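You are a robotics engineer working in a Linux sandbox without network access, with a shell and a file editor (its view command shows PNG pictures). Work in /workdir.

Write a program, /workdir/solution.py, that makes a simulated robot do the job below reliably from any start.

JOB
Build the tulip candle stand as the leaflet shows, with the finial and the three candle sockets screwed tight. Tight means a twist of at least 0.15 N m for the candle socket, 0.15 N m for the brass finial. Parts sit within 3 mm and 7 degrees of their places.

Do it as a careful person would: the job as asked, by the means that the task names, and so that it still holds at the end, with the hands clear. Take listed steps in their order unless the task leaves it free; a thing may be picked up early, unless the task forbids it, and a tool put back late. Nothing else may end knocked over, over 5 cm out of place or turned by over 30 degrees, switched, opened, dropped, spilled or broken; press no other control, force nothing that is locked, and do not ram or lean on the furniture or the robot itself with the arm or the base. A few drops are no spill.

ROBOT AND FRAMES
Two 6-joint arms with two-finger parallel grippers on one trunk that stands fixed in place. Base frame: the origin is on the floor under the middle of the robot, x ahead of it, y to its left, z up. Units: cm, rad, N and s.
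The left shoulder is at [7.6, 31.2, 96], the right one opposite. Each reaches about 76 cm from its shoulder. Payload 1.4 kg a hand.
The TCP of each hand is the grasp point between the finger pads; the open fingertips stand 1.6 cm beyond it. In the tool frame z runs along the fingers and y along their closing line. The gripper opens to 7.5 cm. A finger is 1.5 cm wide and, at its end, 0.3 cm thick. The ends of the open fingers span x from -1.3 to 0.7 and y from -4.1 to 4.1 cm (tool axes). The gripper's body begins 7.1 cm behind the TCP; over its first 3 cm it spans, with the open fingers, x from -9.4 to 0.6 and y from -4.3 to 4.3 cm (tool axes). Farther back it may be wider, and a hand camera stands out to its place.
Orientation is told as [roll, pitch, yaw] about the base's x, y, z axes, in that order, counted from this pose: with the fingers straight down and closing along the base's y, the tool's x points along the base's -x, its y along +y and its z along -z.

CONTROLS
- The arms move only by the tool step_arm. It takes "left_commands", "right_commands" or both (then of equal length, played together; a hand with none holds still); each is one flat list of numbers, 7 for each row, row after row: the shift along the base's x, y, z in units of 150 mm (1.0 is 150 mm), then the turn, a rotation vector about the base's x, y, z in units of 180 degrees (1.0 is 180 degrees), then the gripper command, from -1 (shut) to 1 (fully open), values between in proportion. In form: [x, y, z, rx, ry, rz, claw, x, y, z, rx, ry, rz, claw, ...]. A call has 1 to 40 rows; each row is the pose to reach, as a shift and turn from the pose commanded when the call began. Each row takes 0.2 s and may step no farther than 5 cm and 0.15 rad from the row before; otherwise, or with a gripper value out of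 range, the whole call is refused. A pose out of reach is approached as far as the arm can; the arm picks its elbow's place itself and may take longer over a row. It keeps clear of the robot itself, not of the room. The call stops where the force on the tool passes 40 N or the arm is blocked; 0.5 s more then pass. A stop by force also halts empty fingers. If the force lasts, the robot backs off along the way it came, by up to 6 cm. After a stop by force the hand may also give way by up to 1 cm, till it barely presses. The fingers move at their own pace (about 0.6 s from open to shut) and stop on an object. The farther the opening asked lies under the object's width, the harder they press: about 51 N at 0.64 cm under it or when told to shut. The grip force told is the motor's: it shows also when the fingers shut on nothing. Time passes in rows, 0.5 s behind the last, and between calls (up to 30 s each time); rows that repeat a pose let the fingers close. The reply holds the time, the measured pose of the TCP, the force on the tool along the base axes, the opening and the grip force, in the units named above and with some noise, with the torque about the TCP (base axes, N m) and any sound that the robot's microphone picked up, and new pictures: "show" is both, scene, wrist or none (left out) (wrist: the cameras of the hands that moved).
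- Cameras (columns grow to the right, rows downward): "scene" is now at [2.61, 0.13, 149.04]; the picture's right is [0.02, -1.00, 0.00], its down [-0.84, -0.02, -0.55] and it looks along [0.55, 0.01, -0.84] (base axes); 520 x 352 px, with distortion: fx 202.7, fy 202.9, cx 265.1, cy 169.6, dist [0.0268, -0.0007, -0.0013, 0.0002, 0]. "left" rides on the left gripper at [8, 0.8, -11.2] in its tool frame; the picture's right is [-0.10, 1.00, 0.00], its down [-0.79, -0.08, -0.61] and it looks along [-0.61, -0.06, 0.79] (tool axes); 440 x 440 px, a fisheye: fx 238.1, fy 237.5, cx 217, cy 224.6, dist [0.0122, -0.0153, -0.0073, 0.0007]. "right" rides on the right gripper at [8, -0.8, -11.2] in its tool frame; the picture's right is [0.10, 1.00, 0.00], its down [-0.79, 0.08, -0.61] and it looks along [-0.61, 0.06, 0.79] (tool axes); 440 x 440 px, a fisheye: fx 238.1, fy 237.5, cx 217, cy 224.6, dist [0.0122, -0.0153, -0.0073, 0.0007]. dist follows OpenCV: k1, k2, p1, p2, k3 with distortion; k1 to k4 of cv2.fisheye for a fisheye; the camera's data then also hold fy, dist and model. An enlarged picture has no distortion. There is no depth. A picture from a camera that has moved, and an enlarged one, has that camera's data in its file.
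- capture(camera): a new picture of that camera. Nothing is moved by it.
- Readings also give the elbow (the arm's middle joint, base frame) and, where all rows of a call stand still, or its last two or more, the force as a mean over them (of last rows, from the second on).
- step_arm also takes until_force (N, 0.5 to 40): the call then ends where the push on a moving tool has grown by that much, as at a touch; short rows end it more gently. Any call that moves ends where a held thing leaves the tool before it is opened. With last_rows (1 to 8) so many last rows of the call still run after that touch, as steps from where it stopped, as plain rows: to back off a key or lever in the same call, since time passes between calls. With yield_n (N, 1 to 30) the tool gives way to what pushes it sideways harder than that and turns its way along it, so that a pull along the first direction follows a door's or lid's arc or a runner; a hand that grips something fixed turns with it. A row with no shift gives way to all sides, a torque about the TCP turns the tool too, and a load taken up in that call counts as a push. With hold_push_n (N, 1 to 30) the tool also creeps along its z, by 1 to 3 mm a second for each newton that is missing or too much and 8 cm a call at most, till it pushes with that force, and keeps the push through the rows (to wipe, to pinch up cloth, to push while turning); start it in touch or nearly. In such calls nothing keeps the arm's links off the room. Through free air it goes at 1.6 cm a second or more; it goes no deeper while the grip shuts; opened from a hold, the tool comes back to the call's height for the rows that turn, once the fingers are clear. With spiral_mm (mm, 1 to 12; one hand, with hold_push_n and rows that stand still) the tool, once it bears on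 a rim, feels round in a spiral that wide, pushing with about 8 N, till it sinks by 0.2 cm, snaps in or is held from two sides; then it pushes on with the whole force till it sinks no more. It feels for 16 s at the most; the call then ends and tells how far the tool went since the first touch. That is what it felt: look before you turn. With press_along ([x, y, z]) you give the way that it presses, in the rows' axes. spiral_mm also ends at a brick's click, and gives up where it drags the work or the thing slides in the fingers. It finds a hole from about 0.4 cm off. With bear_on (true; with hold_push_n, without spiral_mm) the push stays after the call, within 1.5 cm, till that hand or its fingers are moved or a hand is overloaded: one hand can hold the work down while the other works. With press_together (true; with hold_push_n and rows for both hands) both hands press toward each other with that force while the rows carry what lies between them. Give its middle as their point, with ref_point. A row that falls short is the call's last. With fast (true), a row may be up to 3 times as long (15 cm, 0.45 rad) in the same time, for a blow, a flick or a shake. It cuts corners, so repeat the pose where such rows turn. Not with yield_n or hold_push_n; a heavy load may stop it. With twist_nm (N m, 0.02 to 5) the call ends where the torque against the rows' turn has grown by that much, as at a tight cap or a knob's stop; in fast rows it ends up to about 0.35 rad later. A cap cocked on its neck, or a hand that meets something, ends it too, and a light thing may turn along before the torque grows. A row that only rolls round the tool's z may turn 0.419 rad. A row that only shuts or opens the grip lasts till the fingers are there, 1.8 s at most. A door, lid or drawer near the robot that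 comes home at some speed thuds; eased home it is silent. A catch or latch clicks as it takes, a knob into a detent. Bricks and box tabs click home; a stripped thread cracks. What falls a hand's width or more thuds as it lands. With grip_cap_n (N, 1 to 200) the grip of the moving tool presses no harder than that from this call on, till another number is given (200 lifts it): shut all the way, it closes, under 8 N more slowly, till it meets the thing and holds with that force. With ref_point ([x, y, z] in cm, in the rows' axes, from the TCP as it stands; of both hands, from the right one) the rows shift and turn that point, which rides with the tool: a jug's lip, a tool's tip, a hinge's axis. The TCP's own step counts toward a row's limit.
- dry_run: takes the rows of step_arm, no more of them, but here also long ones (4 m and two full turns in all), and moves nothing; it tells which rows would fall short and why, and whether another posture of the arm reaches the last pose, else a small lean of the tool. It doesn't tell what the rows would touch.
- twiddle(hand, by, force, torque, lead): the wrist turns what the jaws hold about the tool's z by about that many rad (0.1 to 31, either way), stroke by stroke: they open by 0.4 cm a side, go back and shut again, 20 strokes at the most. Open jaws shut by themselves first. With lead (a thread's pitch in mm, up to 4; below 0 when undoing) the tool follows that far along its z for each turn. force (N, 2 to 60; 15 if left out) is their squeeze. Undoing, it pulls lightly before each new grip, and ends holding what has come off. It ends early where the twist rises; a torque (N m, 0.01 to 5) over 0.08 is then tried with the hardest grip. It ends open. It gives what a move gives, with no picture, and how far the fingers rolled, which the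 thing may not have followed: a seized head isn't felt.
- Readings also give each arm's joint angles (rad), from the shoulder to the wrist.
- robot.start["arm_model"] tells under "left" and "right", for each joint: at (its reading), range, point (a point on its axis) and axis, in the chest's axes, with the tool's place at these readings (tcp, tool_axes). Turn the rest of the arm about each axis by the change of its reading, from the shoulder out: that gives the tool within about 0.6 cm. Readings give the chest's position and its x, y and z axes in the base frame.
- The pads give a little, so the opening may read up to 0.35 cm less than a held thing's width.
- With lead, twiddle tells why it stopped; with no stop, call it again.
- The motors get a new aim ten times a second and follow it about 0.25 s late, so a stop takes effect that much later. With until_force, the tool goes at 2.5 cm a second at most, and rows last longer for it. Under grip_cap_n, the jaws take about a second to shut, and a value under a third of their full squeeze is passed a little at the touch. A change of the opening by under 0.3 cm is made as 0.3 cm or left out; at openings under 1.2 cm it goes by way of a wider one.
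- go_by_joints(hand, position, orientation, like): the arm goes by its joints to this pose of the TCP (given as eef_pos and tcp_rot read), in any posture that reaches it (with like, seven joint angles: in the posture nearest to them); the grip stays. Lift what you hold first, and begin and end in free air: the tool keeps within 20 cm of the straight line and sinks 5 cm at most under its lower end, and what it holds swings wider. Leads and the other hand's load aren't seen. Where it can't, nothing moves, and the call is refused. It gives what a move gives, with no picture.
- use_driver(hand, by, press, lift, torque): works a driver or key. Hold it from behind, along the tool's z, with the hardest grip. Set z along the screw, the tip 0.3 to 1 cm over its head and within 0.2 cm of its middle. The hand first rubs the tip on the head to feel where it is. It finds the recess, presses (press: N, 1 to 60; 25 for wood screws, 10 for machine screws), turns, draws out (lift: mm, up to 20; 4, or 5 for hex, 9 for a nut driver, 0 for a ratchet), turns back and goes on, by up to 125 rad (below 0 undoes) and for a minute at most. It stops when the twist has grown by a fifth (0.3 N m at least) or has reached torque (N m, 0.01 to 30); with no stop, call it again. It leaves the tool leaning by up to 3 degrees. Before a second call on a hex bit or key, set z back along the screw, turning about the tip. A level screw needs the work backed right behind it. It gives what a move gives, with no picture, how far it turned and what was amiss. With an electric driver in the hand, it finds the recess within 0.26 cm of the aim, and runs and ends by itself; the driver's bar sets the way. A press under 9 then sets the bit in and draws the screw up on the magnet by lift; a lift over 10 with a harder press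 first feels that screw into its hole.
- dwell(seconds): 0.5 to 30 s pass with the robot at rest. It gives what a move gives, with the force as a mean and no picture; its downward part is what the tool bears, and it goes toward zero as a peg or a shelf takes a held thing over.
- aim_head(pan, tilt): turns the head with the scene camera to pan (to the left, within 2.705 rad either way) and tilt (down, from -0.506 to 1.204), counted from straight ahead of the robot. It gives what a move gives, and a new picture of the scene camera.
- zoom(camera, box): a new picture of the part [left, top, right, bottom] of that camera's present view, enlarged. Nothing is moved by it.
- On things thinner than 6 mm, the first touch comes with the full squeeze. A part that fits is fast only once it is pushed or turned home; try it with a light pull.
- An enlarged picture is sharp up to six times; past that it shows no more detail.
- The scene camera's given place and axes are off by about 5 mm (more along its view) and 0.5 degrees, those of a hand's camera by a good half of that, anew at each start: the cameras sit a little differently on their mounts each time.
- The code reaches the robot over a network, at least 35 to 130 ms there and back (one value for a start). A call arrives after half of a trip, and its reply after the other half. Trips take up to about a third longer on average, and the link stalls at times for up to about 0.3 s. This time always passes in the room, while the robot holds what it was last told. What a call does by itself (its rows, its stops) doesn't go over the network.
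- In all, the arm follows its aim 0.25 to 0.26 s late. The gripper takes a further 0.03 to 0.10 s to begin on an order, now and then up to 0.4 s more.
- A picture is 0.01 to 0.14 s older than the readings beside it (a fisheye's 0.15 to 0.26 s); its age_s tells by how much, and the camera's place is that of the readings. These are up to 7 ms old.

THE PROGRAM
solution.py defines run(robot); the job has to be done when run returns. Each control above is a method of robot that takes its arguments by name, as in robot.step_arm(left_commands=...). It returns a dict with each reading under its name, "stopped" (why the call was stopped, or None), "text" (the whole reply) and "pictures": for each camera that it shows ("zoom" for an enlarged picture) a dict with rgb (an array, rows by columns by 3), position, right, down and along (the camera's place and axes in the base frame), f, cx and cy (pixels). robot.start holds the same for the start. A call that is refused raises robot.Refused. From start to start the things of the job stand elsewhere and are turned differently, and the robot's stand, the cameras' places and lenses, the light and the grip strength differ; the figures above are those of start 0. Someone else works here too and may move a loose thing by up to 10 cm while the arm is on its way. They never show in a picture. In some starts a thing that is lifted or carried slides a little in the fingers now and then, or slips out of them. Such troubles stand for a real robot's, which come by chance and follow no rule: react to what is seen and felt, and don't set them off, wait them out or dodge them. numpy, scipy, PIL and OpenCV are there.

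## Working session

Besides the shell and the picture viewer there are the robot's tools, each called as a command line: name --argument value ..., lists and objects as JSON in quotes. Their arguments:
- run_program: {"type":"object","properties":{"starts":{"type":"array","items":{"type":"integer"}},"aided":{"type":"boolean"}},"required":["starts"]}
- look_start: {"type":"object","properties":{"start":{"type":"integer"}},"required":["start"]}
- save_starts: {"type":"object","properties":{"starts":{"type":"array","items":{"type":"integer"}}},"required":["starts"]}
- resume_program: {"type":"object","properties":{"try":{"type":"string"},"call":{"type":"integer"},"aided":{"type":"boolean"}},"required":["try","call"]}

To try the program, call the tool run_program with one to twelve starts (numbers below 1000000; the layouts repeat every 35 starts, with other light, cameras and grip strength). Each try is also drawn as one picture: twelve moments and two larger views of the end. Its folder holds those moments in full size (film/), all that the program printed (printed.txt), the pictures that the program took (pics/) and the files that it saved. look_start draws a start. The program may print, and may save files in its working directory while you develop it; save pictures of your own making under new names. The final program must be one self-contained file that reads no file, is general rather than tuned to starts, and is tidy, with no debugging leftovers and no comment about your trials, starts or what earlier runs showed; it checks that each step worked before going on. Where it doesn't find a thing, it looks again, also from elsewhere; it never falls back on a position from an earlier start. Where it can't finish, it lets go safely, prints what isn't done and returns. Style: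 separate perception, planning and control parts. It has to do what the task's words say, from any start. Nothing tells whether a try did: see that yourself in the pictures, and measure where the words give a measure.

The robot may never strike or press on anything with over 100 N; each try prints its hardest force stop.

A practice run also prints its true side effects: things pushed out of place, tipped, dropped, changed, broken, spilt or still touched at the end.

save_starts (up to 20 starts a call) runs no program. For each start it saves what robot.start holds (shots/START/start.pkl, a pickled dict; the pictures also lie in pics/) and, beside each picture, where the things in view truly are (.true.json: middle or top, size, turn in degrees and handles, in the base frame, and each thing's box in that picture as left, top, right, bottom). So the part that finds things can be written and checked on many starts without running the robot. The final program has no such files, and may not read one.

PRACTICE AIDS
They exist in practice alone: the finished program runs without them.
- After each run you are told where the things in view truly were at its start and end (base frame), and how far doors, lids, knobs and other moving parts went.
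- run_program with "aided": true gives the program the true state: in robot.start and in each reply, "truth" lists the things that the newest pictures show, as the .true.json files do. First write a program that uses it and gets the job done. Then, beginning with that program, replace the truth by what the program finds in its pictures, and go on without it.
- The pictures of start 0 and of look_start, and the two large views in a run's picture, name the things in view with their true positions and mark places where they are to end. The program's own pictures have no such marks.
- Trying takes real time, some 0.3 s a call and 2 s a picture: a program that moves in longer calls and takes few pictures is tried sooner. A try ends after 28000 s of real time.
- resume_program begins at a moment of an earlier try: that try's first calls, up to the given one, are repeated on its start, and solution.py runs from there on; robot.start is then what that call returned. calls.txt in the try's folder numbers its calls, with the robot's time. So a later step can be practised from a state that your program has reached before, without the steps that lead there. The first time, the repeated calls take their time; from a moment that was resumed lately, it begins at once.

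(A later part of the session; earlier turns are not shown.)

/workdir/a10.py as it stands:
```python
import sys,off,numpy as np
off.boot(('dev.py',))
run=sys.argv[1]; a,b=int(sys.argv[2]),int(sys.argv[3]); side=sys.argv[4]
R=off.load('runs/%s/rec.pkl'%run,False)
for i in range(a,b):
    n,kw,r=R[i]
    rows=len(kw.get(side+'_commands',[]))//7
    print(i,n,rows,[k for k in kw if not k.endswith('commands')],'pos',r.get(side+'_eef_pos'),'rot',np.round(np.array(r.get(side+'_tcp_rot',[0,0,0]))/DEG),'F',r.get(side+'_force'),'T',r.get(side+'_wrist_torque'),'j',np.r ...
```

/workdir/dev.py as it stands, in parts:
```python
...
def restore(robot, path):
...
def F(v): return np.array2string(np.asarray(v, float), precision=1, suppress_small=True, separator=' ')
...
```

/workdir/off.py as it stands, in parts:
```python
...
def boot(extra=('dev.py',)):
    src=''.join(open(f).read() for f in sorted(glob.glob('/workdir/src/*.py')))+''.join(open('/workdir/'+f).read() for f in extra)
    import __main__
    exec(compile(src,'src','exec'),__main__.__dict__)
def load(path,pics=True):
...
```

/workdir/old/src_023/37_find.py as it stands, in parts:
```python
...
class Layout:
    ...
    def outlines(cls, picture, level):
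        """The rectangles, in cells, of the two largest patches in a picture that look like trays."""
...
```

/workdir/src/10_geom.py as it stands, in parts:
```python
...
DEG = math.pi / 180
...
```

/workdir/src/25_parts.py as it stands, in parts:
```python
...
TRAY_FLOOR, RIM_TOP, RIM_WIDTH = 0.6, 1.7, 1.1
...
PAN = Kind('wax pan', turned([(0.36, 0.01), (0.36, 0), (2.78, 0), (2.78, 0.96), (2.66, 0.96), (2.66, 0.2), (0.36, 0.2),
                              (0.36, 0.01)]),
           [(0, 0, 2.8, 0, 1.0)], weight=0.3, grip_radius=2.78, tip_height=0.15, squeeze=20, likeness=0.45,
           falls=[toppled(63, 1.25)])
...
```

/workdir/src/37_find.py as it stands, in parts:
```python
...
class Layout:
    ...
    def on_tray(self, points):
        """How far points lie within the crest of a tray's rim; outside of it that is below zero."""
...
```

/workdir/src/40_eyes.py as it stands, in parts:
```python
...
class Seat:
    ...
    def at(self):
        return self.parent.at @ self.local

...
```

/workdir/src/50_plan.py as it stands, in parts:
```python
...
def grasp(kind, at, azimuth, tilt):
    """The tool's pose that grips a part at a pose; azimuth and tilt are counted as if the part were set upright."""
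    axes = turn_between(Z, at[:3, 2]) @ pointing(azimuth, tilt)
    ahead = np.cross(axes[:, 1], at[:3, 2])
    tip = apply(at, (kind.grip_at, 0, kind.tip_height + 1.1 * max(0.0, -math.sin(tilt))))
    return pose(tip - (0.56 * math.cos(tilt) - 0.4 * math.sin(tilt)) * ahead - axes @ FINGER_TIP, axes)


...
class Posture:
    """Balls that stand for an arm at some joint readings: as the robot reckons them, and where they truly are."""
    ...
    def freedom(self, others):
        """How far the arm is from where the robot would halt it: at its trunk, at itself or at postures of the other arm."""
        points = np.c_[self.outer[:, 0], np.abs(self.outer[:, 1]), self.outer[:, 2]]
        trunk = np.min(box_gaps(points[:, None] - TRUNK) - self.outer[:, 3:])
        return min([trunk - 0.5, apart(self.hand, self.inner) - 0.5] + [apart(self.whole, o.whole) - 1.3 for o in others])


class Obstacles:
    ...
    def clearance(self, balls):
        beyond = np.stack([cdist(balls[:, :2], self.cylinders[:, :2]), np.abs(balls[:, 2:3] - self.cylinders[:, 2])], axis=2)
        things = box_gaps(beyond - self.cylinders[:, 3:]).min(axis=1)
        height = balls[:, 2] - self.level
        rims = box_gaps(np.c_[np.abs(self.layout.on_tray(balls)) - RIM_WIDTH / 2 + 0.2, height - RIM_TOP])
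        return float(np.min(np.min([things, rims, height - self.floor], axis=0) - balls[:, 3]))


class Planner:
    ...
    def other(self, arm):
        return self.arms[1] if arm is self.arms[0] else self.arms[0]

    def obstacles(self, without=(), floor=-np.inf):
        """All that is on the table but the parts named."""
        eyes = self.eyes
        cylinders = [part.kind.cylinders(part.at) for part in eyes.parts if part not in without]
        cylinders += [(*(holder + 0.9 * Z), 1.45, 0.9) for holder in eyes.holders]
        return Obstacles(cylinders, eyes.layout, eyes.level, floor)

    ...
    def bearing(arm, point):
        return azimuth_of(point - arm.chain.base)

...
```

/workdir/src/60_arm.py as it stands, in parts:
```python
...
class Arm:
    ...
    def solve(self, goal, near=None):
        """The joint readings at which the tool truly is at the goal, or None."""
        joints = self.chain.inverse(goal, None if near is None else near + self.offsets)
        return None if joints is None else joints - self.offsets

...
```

```bash
cd /workdir && cat > a36.py <<'E'
import sys,re,glob,numpy as np
tag=sys.argv[1]; out=[]
for f in sys.argv[2:]:
    for line in open(f+'/log.txt'):
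        m=re.match(r'\s+#(\d+) (\S+): (.*)',line)
        if m and m[2].endswith(tag):
            items=re.findall(r'(\w+) ([\d.]+)/(\d+)\S* d([\d.]+)',m[3]); items=[i for i in items if i[0] not in('left','right')]
            if not items: continue
            n=np.array([int(i[2]) for i in items]); s=np.array([float(i[1]) for i in items]); d=np.array([float(i[3]) for i in items])
            out.append(((n*s).sum()/n.sum(),np.median(d),f[-12:],m[1],' '.join('%s %s/%s'%i[:3] for i in items)[:90]))
a=np.array([o[:2] for o in out]); print(len(a),'support pct',np.percentile(a[:,0],[0,1,5,25,50,95]).round(2),'jump pct',np.percentile(a[:,1],[50,90,99,100]).round(1))
for o in sorted(out)[:10]: print('%.2f d%.0f'%o[:2],*o[2:])
print()
for o in sorted(out,key=lambda o:-o[1])[:6]: print('%.2f d%.0f'%o[:2],*o[2:])
E
python a36.py check_round runs/024_start* runs/023_start*; python a36.py calibrate runs/024_start* runs/023_start* | head -8
```

```text
396 support pct [0.21 0.42 0.47 0.57 0.64 0.72] jump pct [ 5.2  9.1 15.9 53.7]
0.21 d35 024_start113 61 branch 0.13/261 candle 0.28/175 candle 0.25/163
0.37 d54 024_start113 57 branch 0.29/245 candle 0.48/180
0.41 d2 /023_start70 180 candle 0.33/169 candle 0.49/178
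0.42 d6 /023_start70 47 branch 0.36/240 candle 0.41/179 candle 0.53/141
0.42 d10 024_start114 47 branch 0.40/249 candle 0.40/180 candle 0.58/50
0.44 d7 024_start120 150 candle 0.44/177 candle 0.45/176 candle 0.44/176
0.45 d9 /023_start84 53 branch 0.43/246 candle 0.53/125 candle 0.41/179
0.45 d3 024_start114 173 candle 0.37/169 candle 0.52/176
0.45 d5 024_start114 73 finial 0.50/166 candle 0.44/175 candle 0.44/179 candle 0.41/177
0.46 d7 /023_start86 246 candle 0.55/176 candle 0.31/116 candle 0.46/161

0.37 d54 024_start113 57 branch 0.29/245 candle 0.48/180
0.72 d38 /023_start88 224 glass 0.72/447
0.21 d35 024_start113 61 branch 0.13/261 candle 0.28/175 candle 0.25/163
0.52 d16 /023_start80 190 candle 0.64/176 candle 0.31/127 candle 0.56/169
0.48 d16 024_start115 156 candle 0.59/176 candle 0.50/165 candle 0.25/106
0.62 d15 /023_start88 192 glass 0.62/231 glass 0.63/349 glass 0.62/448
194 support pct [0.29 0.43 0.45 0.53 0.6  0.67] jump pct [ 4.2 15.4 32.6 59.8]
0.29 d60 /023_start72 3 foot 0.29/517
0.42 d10 /023_start89 7 foot 0.42/578
0.43 d6 /023_start81 7 foot 0.43/591
0.43 d9 /023_start72 7 foot 0.43/590
0.44 d9 024_start114 7 foot 0.44/583
0.44 d12 /023_start77 7 foot 0.44/578
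0.45 d5 /023_start70 3 foot 0.45/580
```

```bash
cd /workdir && grep -h "tighten" runs/024_start*/log.txt | cut -c5-150 | awk '{print}' | sed 's/tighten //' | head -70; grep -c "tighten TIGHT" runs/024_start*/log.txt | tr '\n' ' '
```

```text
TIGHT T [0.13, 0.21, 0.21, 0.22, 0.27, 0.27, 0.24, 0.43] w 2.60 miss 0.5
free T [0.06, 0.02, 0.1, 0.04, 0.02, 0.06] w 2.82 miss -0.2
free T [0.04, 0.09, 0.05, 0.03, 0.07, 0.04] w 2.64 miss -0.2
TIGHT T [0.22, 0.33] w 2.64 miss 0.6
free T [0.02, 0.03, 0.03, 0.06, 0.06, 0.03] w 2.79 miss -0.9
TIGHT T [0.15, 0.25, 0.32, 0.34] w 2.79 miss -0.4
free T [0.2, 0.23, 0.23, 0.18, 0.13, 0.1, -0.07] w 2.67 miss 0.1
TIGHT T [0.21, 0.21, 0.18, 0.3, 0.27, 0.39] w 2.76 miss -0.1
free T [0.06, 0.04, 0.05, 0.07, 0.05, 0.07] w 2.64 miss 7.0
TIGHT T [0.2, 0.34] w 2.58 miss 0.7
TIGHT T [0.08, 0.25, 0.31, 0.34] w 2.64 miss -0.4
free T [0.06, 0.02, 0.05, 0.03, 0.01, 0.08] w 2.81 miss -0.4
free T [0.08, 0.02, 0.05, 0.06, 0.03, 0.08] w 2.77 miss -0.4
TIGHT T [0.26, 0.26, 0.36] w 2.72 miss -0.6
TIGHT T [0.23, 0.31, 0.36] w 2.81 miss 0.7
TIGHT T [0.21, 0.32, 0.27, 0.37] w 2.60 miss 0.8
TIGHT T [0.18, 0.26, 0.32, 0.24, 0.44] w 2.79 miss 0.3
free T [0.05, 0.09, 0.04, 0.06, 0.03, 0.02] w 2.76 miss -0.2
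free T [0.06, 0.01, 0.01, 0.01, 0.09, 0.02] w 2.84 miss -0.2
TIGHT T [0.02, 0.05, 0.21, 0.35] w 2.65 miss -1.0
TIGHT T [0.16, 0.33] w 2.81 miss 0.3
TIGHT T [0.17, 0.24, 0.17, 0.24, 0.23, 0.22, 0.27, 0.27, 0.24, 0.3, 0.32] w 2.58 miss 1.2
TIGHT T [0.11, 0.19, 0.21, 0.17, 0.13, 0.21, 0.23, 0.22, 0.24, 0.28, 0.19, 0.21, 0.26, 0.24, 0.31, 0.25, 0.31] w 2.60 miss -0.0
TIGHT T [-0.04, 0.01, 0.05, 0.05, 0.05, 0.16, 0.16, 0.21, 0.18, 0.19, 0.28, 0.32, 0.36] w 2.76 miss -0.7
TIGHT T [0.1, 0.23, 0.27, 0.3, 0.38] w 2.76 miss -0.5
free T [0.05, 0.04, 0.03, 0.05, 0.04, 0.07] w 2.64 miss 0.1
free T [0.02, 0.01, 0.05, 0.04, 0.05, 0.08] w 2.64 miss -0.5
free T [0.08, 0.02, 0.1, 0.05, 0.06, 0.09] w 2.76 miss -0.5
TIGHT T [0.15, 0.38] w 2.78 miss -0.3
TIGHT T [0.14, 0.21, 0.23, 0.2, 0.24, 0.27, 0.22, 0.3, 0.34] w 2.59 miss -0.4
TIGHT T [0.13, 0.21, 0.3, 0.33] w 2.77 miss 7.8
free T [0.01, 0.07, 0.02, 0.02, 0.02, 0.01] w 2.83 miss -0.7
free T [-0.02, 0.02, 0.06, 0.02, 0.02, 0.0] w 2.77 miss -0.7
TIGHT T [0.18, 0.28, 0.3, 0.31, 0.46] w 2.75 miss -0.6
TIGHT T [0.24, 0.36] w 2.81 miss 1.2
free T [0.02, 0.05, 0.03, -0.01, 0.04, 0.08] w 2.62 miss 6.7
free T [0.05, 0.01, 0.04, 0.04, 0.07, 0.04] w 2.62 miss 5.0
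free T [0.04, 0.05, 0.05, 0.02, 0.02, 0.03] w 2.59 miss 4.9
TIGHT T [0.16, 0.21, 0.2, 0.18, 0.24, 0.25, 0.28, 0.32, 0.29] w 2.59 miss 0.5
TIGHT T [0.28, 0.44] w 2.76 miss 0.5
TIGHT T [0.19, 0.26, 0.26, 0.3, 0.35] w 2.76 miss -0.6
TIGHT T [0.13, 0.27, 0.37] w 2.76 miss -0.9
free T [0.03, 0.07, 0.05, 0.02, 0.07, 0.08] w 2.62 miss 6.8
TIGHT T [0.2, 0.2, 0.27, 0.29, 0.31, 0.31, 0.28, 0.37] w 2.62 miss 0.5
TIGHT T [0.24, 0.25, 0.29, 0.41] w 2.76 miss 0.3
TIGHT T [0.23, 0.23, 0.31, 0.39] w 2.62 miss 0.2
free T [0.03, 0.04, 0.03, 0.07, 0.06, 0.07] w 2.81 miss 2.1
TIGHT T [0.13, 0.1, 0.13, 0.07, 0.19, 0.39] w 2.64 miss 0.1
free T [0.06, 0.06, 0.02, 0.02, 0.01, 0.03] w 2.63 miss 6.3
free T [0.0, 0.04, 0.04, 0.05, 0.05, 0.06] w 2.59 miss 0.1
TIGHT T [0.13, 0.12, 0.14, 0.16, 0.16, 0.15, 0.15, 0.18, 0.23, 0.24, 0.25, 0.25, 0.27] w 2.59 miss -0.1
TIGHT T [0.2, 0.12, 0.21, 0.17, 0.23, 0.27, 0.29, 0.33] w 2.74 miss 0.8
free T [0.03, 0.06, 0.06, 0.07, 0.03, 0.1] w 2.81 miss -0.2
TIGHT T [0.17, 0.37] w 2.66 miss -0.2
free T [0.05, 0.05, 0.04, 0.0, 0.06, 0.05] w 2.77 miss 2.2
TIGHT T [0.15, 0.25, 0.25, 0.32, 0.36] w 2.77 miss -0.3
TIGHT T [0.16, 0.24, 0.29, 0.28, 0.28, 0.28, 0.3, 0.32] w 2.59 miss 0.2
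free T [0.05, 0.02, 0.03, 0.02, 0.06, 0.03] w 2.76 miss -0.2
TIGHT T [0.15, 0.21, 0.07, 0.12, 0.21, 0.28, 0.34] w 2.66 miss -0.2
free T [0.01, 0.07, 0.02, -0.01, 0.01, 0.09] w 2.77 miss 2.2
TIGHT T [0.19, 0.41] w 2.78 miss 0.0
free T [0.02, 0.06, 0.05, 0.04, 0.05, 0.06] w 2.64 miss 1.3
free T [0.05, 0.04, 0.09, 0.08, 0.02, 0.01] w 2.77 miss 0.4
free T [0.02, 0.05, 0.04, 0.03, 0.04, 0.05] w 2.73 miss -0.0
TIGHT T [0.18, 0.51] w 2.82 miss -0.5
free T [0.03, 0.03, 0.05, 0.06, 0.08, 0.03] w 2.58 miss 6.2
free T [0.08, 0.04, 0.04, 0.05, 0.04, 0.06] w 2.65 miss 5.6
free T [0.04, 0.03, 0.11, 0.04, 0.06, 0.03] w 2.62 miss 3.1
free T [0.03, 0.05, 0.03, 0.07, 0.05, 0.01] w 2.62 miss 2.6
TIGHT T [0.2, 0.25, 0.29, 0.28, 0.34] w 2.58 miss 0.2
runs/024_start107/log.txt:4 runs/024_start108/log.txt:4 runs/024_start111/log.txt:4 runs/024_start112/log.txt:1 runs/024_start113/log.txt:0 runs/024_start114/log.txt:4 runs/024_start115/log.txt:4 runs/024_start117/log.txt:4 runs/024_start118/log.txt:4 runs/024_start120/log.txt:4 runs/024_start121/log.txt:4 runs/024_start122/log.txt:4 
```

```bash
cd /workdir && grep -n "TIGHT.*miss 7.8" runs/024_start*/log.txt; f=$(grep -l "TIGHT.*miss 7.8" runs/024_start*/log.txt); n=$(grep -n "TIGHT.*miss 7.8" $f | cut -d: -f1); sed -n "$((n-48)),$((n+6))p" $f | cut -c1-170; ls $(dirname $f) | grep -v "^f[0-9]\|^ck"
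```

```text
runs/024_start115/log.txt:296:    tighten TIGHT T [0.13, 0.21, 0.3, 0.33] w 2.77 miss 7.8
  #115 pick: right 0.60/86 d0.0; pan 0.54/349 d0.5
  #116 line_up: right 0.73/129,0.47/105 d0.0; pan 0.54/350,0.59/188 d2.2; foot 0.60/427,0.67/86 d5.4; branch 0.56/179,0.52/221 d5.3; disc 0.00/0,0.23/25 d5.3
    inspect miss [ 1.7  3.1 54.4  0.1  0.4  0. ] sd [0.2 0.3 0.2]
  #117 line_up>poise: right 0.57/98,0.36/64 d0.0; pan 0.49/353,0.51/243 d0.3; foot 0.66/256,0.00/0 d1.0; branch 0.68/62,0.52/181 d1.0
    inspect miss [ 0.2 -0.5 17.   0.1 -0.2  0. ] sd [0.2 0.2 0.1]
    align [-0.3  0.3 15.3  0.5  0.1  0. ]
    align [-0.3  0.   8.6  0.3  0.1  0. ]
  #118 lower: right 0.62/112,0.30/74 d0.0; pan 0.50/340,0.43/238 d0.3; foot 0.63/256,0.61/46 d1.4; branch 0.64/45,0.48/120 d1.1
    inspect miss [-0.6 -0.5  0.2  0.4 -0.2  0. ] sd [0.2 0.1 0.1]
  #119 lower retry: right 0.62/112,0.30/74 d0.0; pan 0.50/340,0.43/238 d0.3; foot 0.63/256,0.61/46 d1.4; branch 0.64/45,0.48/120 d1.1
  #120 check_seated: right 0.56/71,0.42/31 d0.0; foot 0.63/292,0.64/113 d1.7; branch 0.50/47,0.49/153 d1.5; pan 0.50/353,0.48/299 d2.3
    inspect miss [-1.1  0.2 -0.2  0.   0.4  0. ] sd [0.2 0.2 0.1]
== checkpoint socket1 at call 511
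STEP socket1 clock 1075 [41.   7.2 88.5]
    choose_fetch right at [ 39.2 -15.4  74.8] tilt 30 az 20
  #121 approach>check_round: right 0.77/168 d0.0; glass 0.79/154 d2.5; socket 0.70/190 d3.6; socket 0.68/170 d3.6
  #122 pick>approach: right 0.76/144 d0.0; foot 0.70/582 d5.9; socket 0.74/170 d1.6; socket 0.63/121 d1.8
  #123 pick>approach: right 0.64/131 d0.0; socket 0.73/164 d0.7
    clasp w 2.77 sq 32
  #124 pick: right 0.55/109 d0.0; socket 0.69/139 d1.1
  #125 line_up: right 0.58/118,0.42/90 d0.0; socket 0.65/139,0.68/105 d0.6; foot 0.88/40,0.63/136 d6.4; branch 0.68/105,0.60/192 d6.5; pan 0.57/359,0.62/310 d7.1
    inspect miss [ 1.1  2.7 49.5 -0.1  0.6  0. ] sd [0.2 0.2 0.1]
  #126 line_up>poise: right 0.53/110,0.28/73 d0.0; socket 0.63/139,0.55/88 d0.1; foot 0.00/3,0.00/0 d1.6; branch 0.82/25,0.58/121 d1.5; pan 0.59/279,0.51/308 d1.6
    inspect miss [-1.1  0.  13.6  0.1 -0.   0. ] sd [0.1 0.1 0.1]
    align [-0.1 -0.  14.5  0.1 -0.5  0. ]
  #127 lower: right 0.54/116,0.20/85 d0.0; socket 0.61/139,0.53/53 d0.6; foot 0.00/0,0.76/29 d0.7; branch 0.65/6,0.59/113 d0.6; pan 0.57/248,0.49/249 d0.7
    inspect miss [-0.  -0.2  3.1  0.3 -0.5  0. ] sd [0.2 0.1 0.1]
    turn False 110 deg T [-0.05  0.    0.05] f [-0.9 -3.   0.8] w 2.77 az -19
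    start_thread None miss [ 0.7 -0.7  6.2 -0.2 -0.1  0. ] f [-2.  -5.6 -2.2]
    choose_stroke right tilt 35 angle 140
  #128 screw: right 0.58/140 d0.0; foot 0.73/18 d0.7; branch 0.76/57 d0.6; pan 0.58/270 d0.8; socket 0.31/159 d3.5
    inspect miss [-2.  -1.4  6.5  0.2  0.4  0. ] sd [0.7 0.3 0.3]
    turn False 140 deg T [ 0.06 -0.08  0.04] f [-1.4 -3.8  0.4] w 2.65 az -21
    turn False 140 deg T [-0.02 -0.04  0.04] f [-1.9 -3.1 -0.4] w 2.65 az -21
    turn False 140 deg T [ 0.02 -0.04 -0.03] f [-1.8 -5.1  0.9] w 2.65 az -22
  #129 screw: right 0.59/144 d0.0; foot 0.70/21 d0.6; branch 0.73/62 d0.5; pan 0.59/267 d0.5; socket 0.32/159 d1.4
    inspect miss [-2.2 -1.6  7.6  0.2  1.   0. ] sd [0.5 0.3 0.3]
    turn False 140 deg T [-0.04 -0.03  0.01] f [-1.2 -4.4  0.8] w 2.65 az -21
    turn False 140 deg T [-0.07 -0.06  0.05] f [-2.1 -3.9  1.2] w 2.65 az -21
    turn False 140 deg T [-0.12 -0.09  0.02] f [-1.3 -2.9  1.4] w 2.63 az -21
  #130 screw: right 0.57/141 d0.0; foot 0.63/22 d0.6; branch 0.68/64 d0.4; pan 0.58/271 d0.9; socket 0.31/159 d0.9
    inspect miss [-2.2 -1.6  8.2  0.1  1.3  0. ] sd [0.4 0.2 0.3]
    turn False 140 deg T [-0.16 -0.03  0.02] f [-2.  -3.4  2. ] w 2.65 az -21
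   [call 601 stopped: stopped in row 8 (right hand): the torque grew by the amount asked; the commanded pose is now the measured one]
    turn True 140 deg T [ 0.11 -0.01 -0.04] f [-2.9 -2.3 -1.4] w 2.63 az 85
  #131 screw: right 0.61/147 d0.0; foot 0.67/25 d0.7; branch 0.67/71 d0.6; pan 0.57/267 d0.7; socket 0.33/159 d0.7
    inspect miss [-2.3 -1.6  7.8  0.   1.4  0. ] sd [0.4 0.2 0.2]
    clasp w 2.77 sq 48
    tighten TIGHT T [0.13, 0.21, 0.3, 0.33] w 2.77 miss 7.8
  #132 check_seated: right 0.54/57 d0.0; foot 0.27/49 d3.2; branch 0.78/80 d2.9; pan 0.65/275 d3.9; socket 0.67/166 d4.0
    inspect miss [-0.3  0.3  0.6 -0.2  0.2  0. ] sd [0.4 0.4 0.4]
== checkpoint socket2 at call 616
STEP socket2 clock 1344 [49.5 -4.4 88.5]
    choose_fetch right at [ 47.9 -15.4  74.8] tilt 30 az 20
  #133 approach>check_round: right 0.73/168 d0.0; glass 0.77/150 d2.1; socket 0.70/171 d7.8; socket 0.68/193 d6.7
calls.txt
film
film.png
log.txt
pics
printed.txt
rec.pkl
rec.pkl.00231
rec.pkl.00633
rec.pkl.00993
solution.py
```

```bash
cd /workdir && for r in 121 111 115 120 114 118 122 107 108 117; do echo "--- $r"; awk '/^STEP/{s=$2} /^Trouble|stopped: / && !/torque grew/{print s, NR, $0}' runs/024_start$r/log.txt | cut -c1-190; done
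```

```text
--- 121
socket3 412    [call 831 stopped: stopped in row 9 (right hand): the force on the tool passed its limit at 40 N (the readings are from after the stop); the commanded pose is now the measured
socket3 413 Trouble: stopped in row 9 (right hand): the force on the tool passed its limit at 40 N (the readings are from after the stop); the commanded pose is now the measured one
--- 111
place_foot 20    [call 30 stopped: stopped in row 13 (right hand): the arm was blocked; the commanded pose is now the measured one]
place_foot 21 Trouble: stopped in row 13 (right hand): the arm was blocked; the commanded pose is now the measured one
disc1 131 Trouble: the locking disc is not where it was
--- 115
place_foot 20    [call 34 stopped: stopped in row 19 (right hand): the arm was blocked; the commanded pose is now the measured one]
place_foot 21 Trouble: stopped in row 19 (right hand): the arm was blocked; the commanded pose is now the measured one
--- 120
glass1 430    [call 907 stopped: stopped in row 8 (right hand): the held thing left the tool; the commanded pose is now the measured one]
glass1 431 Trouble: stopped in row 8 (right hand): the held thing left the tool; the commanded pose is now the measured one
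--- 114
pan1 196 Trouble: the wax pan is not where it was
--- 118
socket2 295 Trouble: the candle socket is not where it was
--- 122
socket2 341 Trouble: the candle socket is not where it was
--- 107
--- 108
--- 117
```

```bash
cd /workdir && cat > a37.py <<'E'
import sys,off,numpy as np,os
off.boot(('dev.py',))
run='runs/024_start112'
f=open(run+'/rec.pkl','rb'); R=[pickle.load(f)]
class Fake:
    start=R[0][2]; Refused=Exception
job=restore(Fake(),run+'/ck_pan3.pkl'); eyes=job.eyes; plan=job.plan
for p in eyes.loose: print(p.kind,F(p.at[:3,3]),'on_tray %.1f'%eyes.layout.on_tray(p.at[:3,3]))
part=[p for p in eyes.loose if p.kind is PAN][0]; kind=PAN
print([F(o) for o in eyes.layout.outlines[1]])
room=plan.obstacles([part],floor=TRAY_FLOOR-0.7)
for arm in job.arms:
  others=[plan.resting[plan.other(arm)]]
  print(arm.side,F(arm.offsets*1000),'bearing',plan.bearing(arm,part.middle)/DEG)
  for tilt in (-10,-5,0,5,10,15,20,30,40):
    row=[]
    for az in range(-90,91,10):
        tool=grasp(kind,part.at,az*DEG,tilt*DEG); j=arm.solve(tool)
        if j is None or arm.chain.room(j)<-0.1: row.append('    .    '); continue
        P=Posture(arm,j,kind.opening)
        row.append('%+.0f/%+.0f/%+.0f'%(min(9,100*arm.chain.room(j)),np.clip(10*room.clearance(P.balls),-9,9),np.clip(10*P.freedom(others),-9,9)) )
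    print('%3d'%tilt,' '.join('%-8s'%r.strip() for r in row))
E
python a37.py
```

```text
glass [ 43.7 -40.   74.5] on_tray 5.1
glass [ 35.  -40.3  74.6] on_tray 5.3
glass [ 26.3 -40.6  74.5] on_tray 3.1
wax pan [ 25.9 -31.1  74.5] on_tray 3.2
candle socket [ 43.1 -22.8  74.5] on_tray 5.9
candle socket [ 34.4 -23.1  74.5] on_tray 5.7
candle socket [ 25.7 -23.4  74.6] on_tray 3.4
candle [27.5 23.1 74.5] on_tray 3.8
candle [36.2 23.5 74.5] on_tray 10.7
candle [44.8 24.  74.5] on_tray 10.6
['[ 24.  -45.7]', '[ 22.6 -18.6]', '[ 54.  -16.9]', '[ 55.4 -44. ]']
left [ 23.3   9.8 -19.    0.2  -0.6 -22. ] bearing -71.9685617132798
-10 .        .        .        .        .        .        .        .        .        .        .        .        .        .        .        .        .        .        .       
 -5 .        .        .        .        .        .        .        .        .        .        .        .        .        .        .        .        .        .        .       
  0 .        .        .        .        .        .        .        .        .        .        .        .        .        .        .        .        .        .        .       
  5 .        .        .        .        .        .        .        .        .        .        .        .        .        .        .        .        .        .        .       
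 10 .        .        .        .        .        .        .        .        .        .        .        .        .        .        .        .        .        .        .       
 15 .        .        .        .        .        .        .        .        .        .        .        .        .        .        .        .        .        .        .       
 20 .        .        .        .        .        .        .        .        .        .        .        .        .        .        .        .        .        .        .       
 30 .        .        .        .        .        .        .        .        .        .        .        .        .        .        .        .        .        .        .       
 40 +9/-0/+9 +9/-1/+9 +9/-3/+9 +9/-3/+5 +9/-4/-9 .        .        .        .        .        .        .        .        .        .        .        .        .        .       
right [-23.2  16.2  -6.3  42.5  17.6 -33.7] bearing -3.2877910619711117
-10 +9/-9/+9 +9/-9/+9 +9/-9/+9 +9/-9/+9 +9/-9/+9 +9/-9/+9 +9/-9/+9 +9/-9/+9 +9/-9/+9 +9/+1/+9 +9/+8/+9 +9/+8/+9 +9/+5/+9 +9/-0/+9 +9/-3/+9 +9/-4/+9 +9/-4/+9 +9/-3/+9 +9/-1/+9
 -5 +9/-9/+9 +9/-9/+9 +9/-9/+9 +9/-9/+9 +9/-9/+9 +9/-9/+9 +9/-8/+9 +9/-9/+9 +9/-8/+9 +9/+3/+9 +9/+8/+9 +9/+8/+9 +9/+5/+9 +9/-0/+9 +9/-4/+9 +9/-4/+9 +9/-4/+9 +9/-3/+9 +9/-1/+9
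  0 +9/-7/+9 +9/-7/+9 +9/-9/+9 +9/-9/+9 +9/-9/+9 +9/-6/+9 +9/-2/+9 +9/-6/+3 +9/+0/-1 +9/+7/-3 +9/+7/-2 +9/+8/+1 +9/+5/+6 +9/-0/+9 +9/-4/+9 +9/-4/+9 +9/-4/+9 +9/-3/+9 +9/-1/+9
  5 +9/-0/+9 +9/-2/+9 +9/-8/+9 +9/-8/+9 +9/-8/+9 +9/-7/+7 +9/+2/-3 +9/+4/-9 +9/+7/-9 +9/+8/-9 +9/+6/-9 +9/+7/-9 +9/+5/-5 +9/-0/+4 +9/-4/+9 +9/-4/+9 +9/-3/+9 +9/-3/+9 +9/-1/+9
 10 +9/-0/+9 +9/-1/+9 +9/-3/+9 +9/-4/+9 +9/-4/+9 +9/-3/-2 +9/+2/-9 +9/+6/-9 +9/+8/-9 +9/+8/-9 +9/+6/-9 +9/+4/-9 +9/+4/-9 +9/-0/-5 +9/-4/+8 +9/-4/+9 +9/-3/+9 +9/-2/+9 +9/-1/+9
 15 +9/-0/+9 +9/-1/+9 +9/-3/+9 +9/-4/+9 +9/-4/+5 +9/-3/-9 +9/+2/-9 +9/+6/-9 +8/+8/-9 +8/+8/-9 +8/+7/-9 +9/+3/-9 +9/+4/-9 +9/-0/-9 +9/-3/+3 +9/-4/+9 +9/-3/+9 +9/-2/+9 +9/-2/+9
 20 +9/-0/+9 +9/-1/+9 +9/-4/+9 +8/-4/+9 +5/-4/-1 +3/-3/-9 +1/+1/-9 +0/+5/-9 -1/+8/-9 -1/+8/-9 -0/+8/-9 +1/+2/-9 +2/+0/-9 +4/-0/-9 +7/-3/-2 +9/-4/+9 +9/-3/+9 +9/-9/+9 +9/-9/+9
 30 +9/-0/+9 +9/-1/+9 +8/-4/+9 +2/-3/+9 -4/-4/-9 -9/-3/-9 .        .        .        .        .        .        .        -6/-6/-9 -1/-6/-9 +6/-4/+9 +9/-4/+9 +9/-3/+9 +9/-9/+9
 40 +4/-0/+9 +9/-1/+9 +9/-3/+9 -1/-3/+5 .        .        .        .        .        .        .        .        .        .        -5/-9/-9 +5/-9/+7 +9/-9/+9 +9/-7/+9 -1/-9/+9
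```

```bash
cd /workdir && sed -n 396,420p runs/024_start121/log.txt | cut -c1-170; python a10.py 024_start121 822 836 right | cut -c1-200
```

```text
    tighten free T [0.02, 0.06, 0.05, 0.04, 0.05, 0.06] w 2.64 miss 1.3
    turn False 165 deg T [-0.07  0.15  0.04] f [1.3 3.2 1.6] w 2.65 az -49
    turn False 180 deg T [ 0.11 -0.1   0.08] f [0.4 1.4 0.6] w 2.79 az -49
   [call 799 stopped: stopped in row 3 (right hand): the torque grew by the amount asked; the commanded pose is now the measured one]
    turn True 180 deg T [0.02 0.03 0.03] f [ 0.3 -0.3  2.4] w 2.65 az -231
  #164 screw: right 0.71/147 d0.0; foot 0.74/299 d0.7; branch 0.73/57 d0.6; pan 0.58/244 d0.4; socket 0.69/167 d1.1
    inspect miss [ 0.2 -0.5  0.4 -1.7 -0.4  0. ] sd [0.1 0.3 0.4]
    clasp w 2.76 sq 48
    tighten free T [0.05, 0.04, 0.09, 0.08, 0.02, 0.01] w 2.77 miss 0.4
    turn False 165 deg T [-0.02  0.03  0.02] f [0.8 1.9 1.1] w 2.77 az -50
   [call 818 stopped: stopped in row 4 (right hand): the torque grew by the amount asked; the commanded pose is now the measured one]
    turn True 180 deg T [-0.07  0.16 -0.04] f [-0.5  0.7  1.9] w 2.65 az -238
  #165 screw: right 0.71/145 d0.0; foot 0.74/316 d0.8; branch 0.74/59 d1.0; pan 0.57/247 d1.3; socket 0.67/163 d1.2
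    inspect miss [ 0.2 -0.3 -0.  -1.6 -0.4  0. ] sd [0.1 0.3 0.4]
    clasp w 2.73 sq 48
    tighten free T [0.02, 0.05, 0.04, 0.03, 0.04, 0.05] w 2.73 miss -0.0
   [call 831 stopped: stopped in row 9 (right hand): the force on the tool passed its limit at 40 N (the readings are from after the stop); the commanded pose is now the 
Trouble: stopped in row 9 (right hand): the force on the tool passed its limit at 40 N (the readings are from after the stop); the commanded pose is now the measured one
  #166 survey>find_stand: foot 0.53/344 d2.8; branch 0.56/69 d2.6; branch 0.31/51 d3.0; branch 0.67/60 d2.4; pan 0.72/319 d2.1; pan 0.67/338 d2.8; pan 0.59/339 d4.2; disc
  #167 survey: glass 0.00/0,0.00/0,0.74/443 d0.1; glass 0.00/0,0.00/0,0.71/427 d0.1; glass 0.00/0,0.00/0,0.72/446 d0.1; candle 0.51/46,0.53/184,0.00/0 d0.2; candle 0.44/1
    survey lost [] foot [39.5 -2.5 73.7]
    choose_stroke left tilt 5 angle 180
    choose_stroke right tilt 5 angle 180
    choose_stroke left tilt 5 angle 180
  #168 approach: left 0.74/148 d0.0; foot 0.60/310 d5.8; branch 0.66/70 d5.6; pan 0.59/282 d6.0; disc 0.62/95 d5.4
822 zoom 0 ['camera', 'box'] pos None rot [0. 0. 0.] F None T None j [0] 
823 step_arm 2 ['grip_cap_n'] pos [32.07, -10.62, 91.21] rot [  5.  -4. 121.] F [0.1, 0.9, 0.3] T [-0.07, 0.0, -0.01] j [ 0.73  0.31  0.    1.72  1.17  1.48 -1.39] 
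824 step_arm 2 [] pos [32.07, -10.48, 91.2] rot [  5.  -4. 118.] F [-2.3, -2.4, -0.4] T [0.02, -0.05, 0.02] j [ 0.73  0.32  0.    1.72  1.17  1.48 -1.35] 
825 step_arm 2 [] pos [32.2, -10.62, 91.19] rot [  4.  -4. 116.] F [-1.7, -0.7, 0.6] T [-0.13, 0.18, 0.05] j [ 0.72  0.32  0.    1.71  1.16  1.48 -1.31] 
826 step_arm 2 [] pos [32.18, -10.61, 91.19] rot [  4.  -4. 114.] F [-0.3, -0.9, 2.0] T [-0.22, 0.31, 0.04] j [ 0.72  0.32  0.    1.71  1.16  1.48 -1.27] 
827 step_arm 2 [] pos [32.16, -10.61, 91.22] rot [  4.  -3. 111.] F [-0.4, -0.1, -0.6] T [-0.14, 0.19, 0.03] j [ 0.72  0.33  0.    1.7   1.16  1.49 -1.23] 
828 step_arm 2 [] pos [32.15, -10.58, 91.24] rot [  5.  -3. 109.] F [-2.7, -1.0, 0.0] T [-0.06, 0.05, 0.04] j [ 0.72  0.34  0.    1.69  1.16  1.48 -1.18] 
829 step_arm 2 [] pos [32.16, -10.63, 91.24] rot [  4.  -3. 107.] F [2.2, 1.8, 2.1] T [-0.14, 0.23, 0.05] j [ 0.72  0.34  0.    1.7   1.15  1.49 -1.14] 
830 step_arm 2 ['grip_cap_n'] pos [32.15, -10.63, 91.24] rot [  4.  -3. 106.] F [1.3, 1.2, 1.6] T [-0.1, 0.23, 0.04] j [ 0.72  0.34  0.    1.7   1.15  1.49 -1.14] 
831 step_arm 17 ['twist_nm'] pos [31.81, -10.57, 91.49] rot [ 2. -0. 66.] F [-0.4, -1.0, -1.1] T [0.03, 0.12, -0.1] j [ 0.69  0.38  0.    1.63  1.15  1.53 -0.46] stopped in row 9 (right hand): the for
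832 step_arm 2 [] pos [31.86, -10.6, 91.48] rot [ 2. -0. 66.] F [-0.8, 0.0, 1.0] T [-0.03, -0.02, -0.04] j [ 0.69  0.38  0.    1.63  1.15  1.53 -0.46] 
833 step_arm 4 [] pos [32.1, -10.61, 91.43] rot [ 2. -1. 66.] F [0.2, -0.6, 0.7] T [-0.03, 0.01, -0.02] j [ 0.68  0.38  0.    1.63  1.14  1.54 -0.47] 
834 step_arm 13 [] pos [32.5, -10.38, 97.06] rot [ 2. -1. 66.] F [0.1, -0.3, 0.0] T [0.03, 0.03, 0.04] j [ 0.68  0.36  0.    1.43  1.34  1.54 -0.48] 
835 step_arm 20 [] pos [20.45, -40.74, 98.8] rot [  4. -22. -27.] F [1.1, 0.1, 1.4] T [-0.01, 0.06, 0.01] j [-0.73 -0.53  0.    2.18  1.13  1.41 -0.24] 
```

```bash
cd /workdir && for r in 111 115; do sed -n 15,27p runs/024_start$r/log.txt | cut -c1-150; done;  python a10.py 024_start111 26 36 right | cut -c1-200; python a10.py 024_start115 28 39 right | cut -c1-200
```

```text
STEP place_foot clock 50 
    choose_tow right [('[52.5 16.5]', -101), ('[50.6 17.2]', -122), ('[43.7  6.2]', -122), ('[43.2  6.6]', -129)]
  #10 tow>approach: right 0.61/153 d0.0; foot 0.66/560 d2.1
  #11 tow>approach: right 0.57/166 d0.0; foot 0.64/481 d0.6
    clasp w 0.97 sq 200
   [call 30 stopped: stopped in row 13 (right hand): the arm was blocked; the commanded pose is now the measured one]
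Trouble: stopped in row 13 (right hand): the arm was blocked; the commanded pose is now the measured one
  #12 survey>find_stand: foot 0.60/574 d2.5
  #13 survey: glass 0.00/0,0.00/0,0.74/445 d0.4; glass 0.00/0,0.00/0,0.73/435 d0.4; glass 0.00/0,0.00/0,0.73/397 d0.5; branch 0.00/0,0.55/257,0.00/0 d
    survey lost [] foot [50.8 17.4 73.8]
    choose_tow right [('[50.8 17.4]', -121), ('[50.8 17.4]', -121), ('[44.7  7.1]', -121), ('[43.6  7.9]', -135)]
  #14 tow>approach: right 0.62/155 d0.1; foot 0.64/561 d4.0
  #15 tow>approach: right 0.61/166 d0.0; foot 0.66/443 d1.5
STEP place_foot clock 50 
    choose_tow right [('[55.   9.4]', -96), ('[51.8 10.8]', -131), ('[42.6  0.3]', -131), ('[42.1  0.7]', -138)]
  #10 tow>approach: right 0.54/147 d0.1; foot 0.65/564 d2.5
  #11 tow>approach: right 0.54/168 d0.0; foot 0.64/467 d0.9
    clasp w 0.97 sq 200
   [call 34 stopped: stopped in row 19 (right hand): the arm was blocked; the commanded pose is now the measured one]
Trouble: stopped in row 19 (right hand): the arm was blocked; the commanded pose is now the measured one
  #12 survey>find_stand: foot 0.56/577 d5.5
  #13 survey: glass 0.00/0,0.00/0,0.72/447 d1.0; glass 0.00/0,0.00/0,0.73/445 d1.0; glass 0.00/0,0.00/0,0.71/417 d1.1; branch 0.00/0,0.57/262,0.00/0 d
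    survey lost [] foot [51.5 11.3 73.7]
    choose_tow right [('[51.5 11.3]', -130), ('[52.1 10.9]', -123), ('[43.5 -2.6]', -123), ('[42.  -1.1]', -144)]
  #14 tow>approach: right 0.60/159 d0.1; foot 0.62/544 d4.4
  #15 tow>approach: right 0.54/168 d0.1; foot 0.66/443 d0.8
26 step_arm 12 [] pos [50.98, 10.0, 85.94] rot [  1. -46.  79.] F [-0.3, -1.2, 0.7] T [0.0, 0.05, 0.02] j [ 0.62  1.    0.    0.96  0.55  1.04 -0.59] 
27 zoom 0 ['camera', 'box'] pos None rot [0. 0. 0.] F None T None j [0] 
28 step_arm 2 ['grip_cap_n'] pos [50.96, 10.03, 85.92] rot [  0. -46.  79.] F [-0.1, -1.2, 3.0] T [-0.06, 0.08, 0.15] j [ 0.62  1.    0.    0.96  0.55  1.04 -0.59] 
29 step_arm 4 [] pos [51.06, 10.1, 86.19] rot [  0. -46.  80.] F [-1.0, -2.7, -4.6] T [-0.04, -0.15, 0.07] j [ 0.62  1.    0.    0.96  0.55  1.04 -0.59] 
30 step_arm 13 [] pos [46.64, 11.62, 86.06] rot [  1. -46.  59.] F [-0.6, -0.5, -0.5] T [0.12, -0.09, 0.09] j [ 0.75  0.78  0.    1.37  0.2   1.36 -0.2 ] stopped in row 13 (right hand): the arm was bl
31 step_arm 7 [] pos [46.73, 11.51, 86.07] rot [  1. -46.  59.] F [1.4, 0.8, 0.2] T [-0.15, 0.0, 0.03] j [ 0.75  0.78  0.    1.37  0.2   1.36 -0.2 ] 
32 step_arm 2 [] pos [46.73, 11.52, 86.08] rot [  1. -46.  59.] F [-0.1, 0.5, 0.3] T [-0.05, 0.02, 0.0] j [ 0.75  0.78  0.    1.37  0.2   1.36 -0.2 ] 
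33 step_arm 4 [] pos [46.73, 11.51, 86.08] rot [  1. -46.  59.] F [0.1, 1.0, -0.8] T [-0.03, 0.01, -0.03] j [ 0.75  0.78  0.    1.38  0.2   1.36 -0.2 ] 
34 step_arm 17 [] pos [46.96, 11.73, 94.28] rot [  0. -47.  59.] F [0.0, -0.4, -1.0] T [-0.01, -0.04, 0.0] j [ 0.75  0.71  0.    1.18  0.45  1.35 -0.2 ] 
35 step_arm 27 [] pos [22.11, -41.62, 99.29] rot [  0. -27. -17.] F [0.5, 0.9, 0.1] T [-0.03, 0.0, -0.05] j [-0.69 -0.53  0.    2.18  1.06  1.4  -0.36] 
28 zoom 0 ['camera', 'box'] pos None rot [0. 0. 0.] F None T None j [0] 
29 step_arm 2 [] pos [54.83, 3.71, 86.21] rot [ -5. -46.  88.] F [3.8, 1.4, 0.1] T [0.0, 0.01, 0.02] j [ 0.49  1.    0.    0.94  0.64  0.96 -0.83] 
30 step_arm 2 [] pos [54.75, 3.59, 86.48] rot [ -5. -46.  88.] F [3.0, 1.2, -0.1] T [0.03, -0.05, 0.04] j [ 0.49  0.99  0.    0.95  0.64  0.96 -0.82] 
31 step_arm 2 [] pos [54.68, 3.6, 86.74] rot [ -5. -46.  87.] F [3.2, 1.7, -0.6] T [0.01, 0.03, 0.03] j [ 0.49  0.98  0.    0.96  0.64  0.96 -0.82] 
32 step_arm 2 ['grip_cap_n'] pos [54.72, 3.53, 86.74] rot [ -5. -46.  87.] F [1.9, 0.9, 0.4] T [0.14, -0.08, 0.15] j [ 0.49  0.98  0.    0.96  0.64  0.97 -0.81] 
33 step_arm 4 [] pos [54.78, 3.59, 87.05] rot [ -6. -46.  87.] F [-1.9, -1.8, -7.1] T [-0.11, -0.05, 0.05] j [ 0.49  0.97  0.    0.96  0.64  0.97 -0.81] 
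34 step_arm 19 [] pos [47.45, 6.87, 87.19] rot [ -2. -49.  50.] F [-1.5, -0.4, -0.1] T [0.11, -0.09, 0.06] j [ 0.7   0.63  0.    1.63  0.02  1.47 -0.11] stopped in row 19 (right hand): the arm was blo
35 step_arm 7 [] pos [47.48, 6.83, 87.16] rot [ -2. -49.  50.] F [-2.5, -1.8, 0.9] T [0.18, -0.04, 0.03] j [ 0.7   0.63  0.    1.63  0.03  1.47 -0.11] 
36 step_arm 2 [] pos [47.67, 7.0, 87.55] rot [ -2. -49.  50.] F [-1.6, -0.5, 0.1] T [0.06, 0.03, 0.01] j [ 0.7   0.63  0.    1.62  0.03  1.47 -0.11] 
37 step_arm 4 [] pos [47.54, 7.19, 87.58] rot [ -2. -49.  50.] F [-1.4, -1.6, 0.7] T [-0.01, -0.01, -0.02] j [ 0.71  0.63  0.    1.62  0.03  1.47 -0.11] 
38 step_arm 16 [] pos [47.57, 7.18, 95.23] rot [ -2. -50.  51.] F [0.2, -1.1, -1.2] T [0.02, 0.0, 0.01] j [ 0.71  0.54  0.    1.45  0.29  1.47 -0.12] 
```

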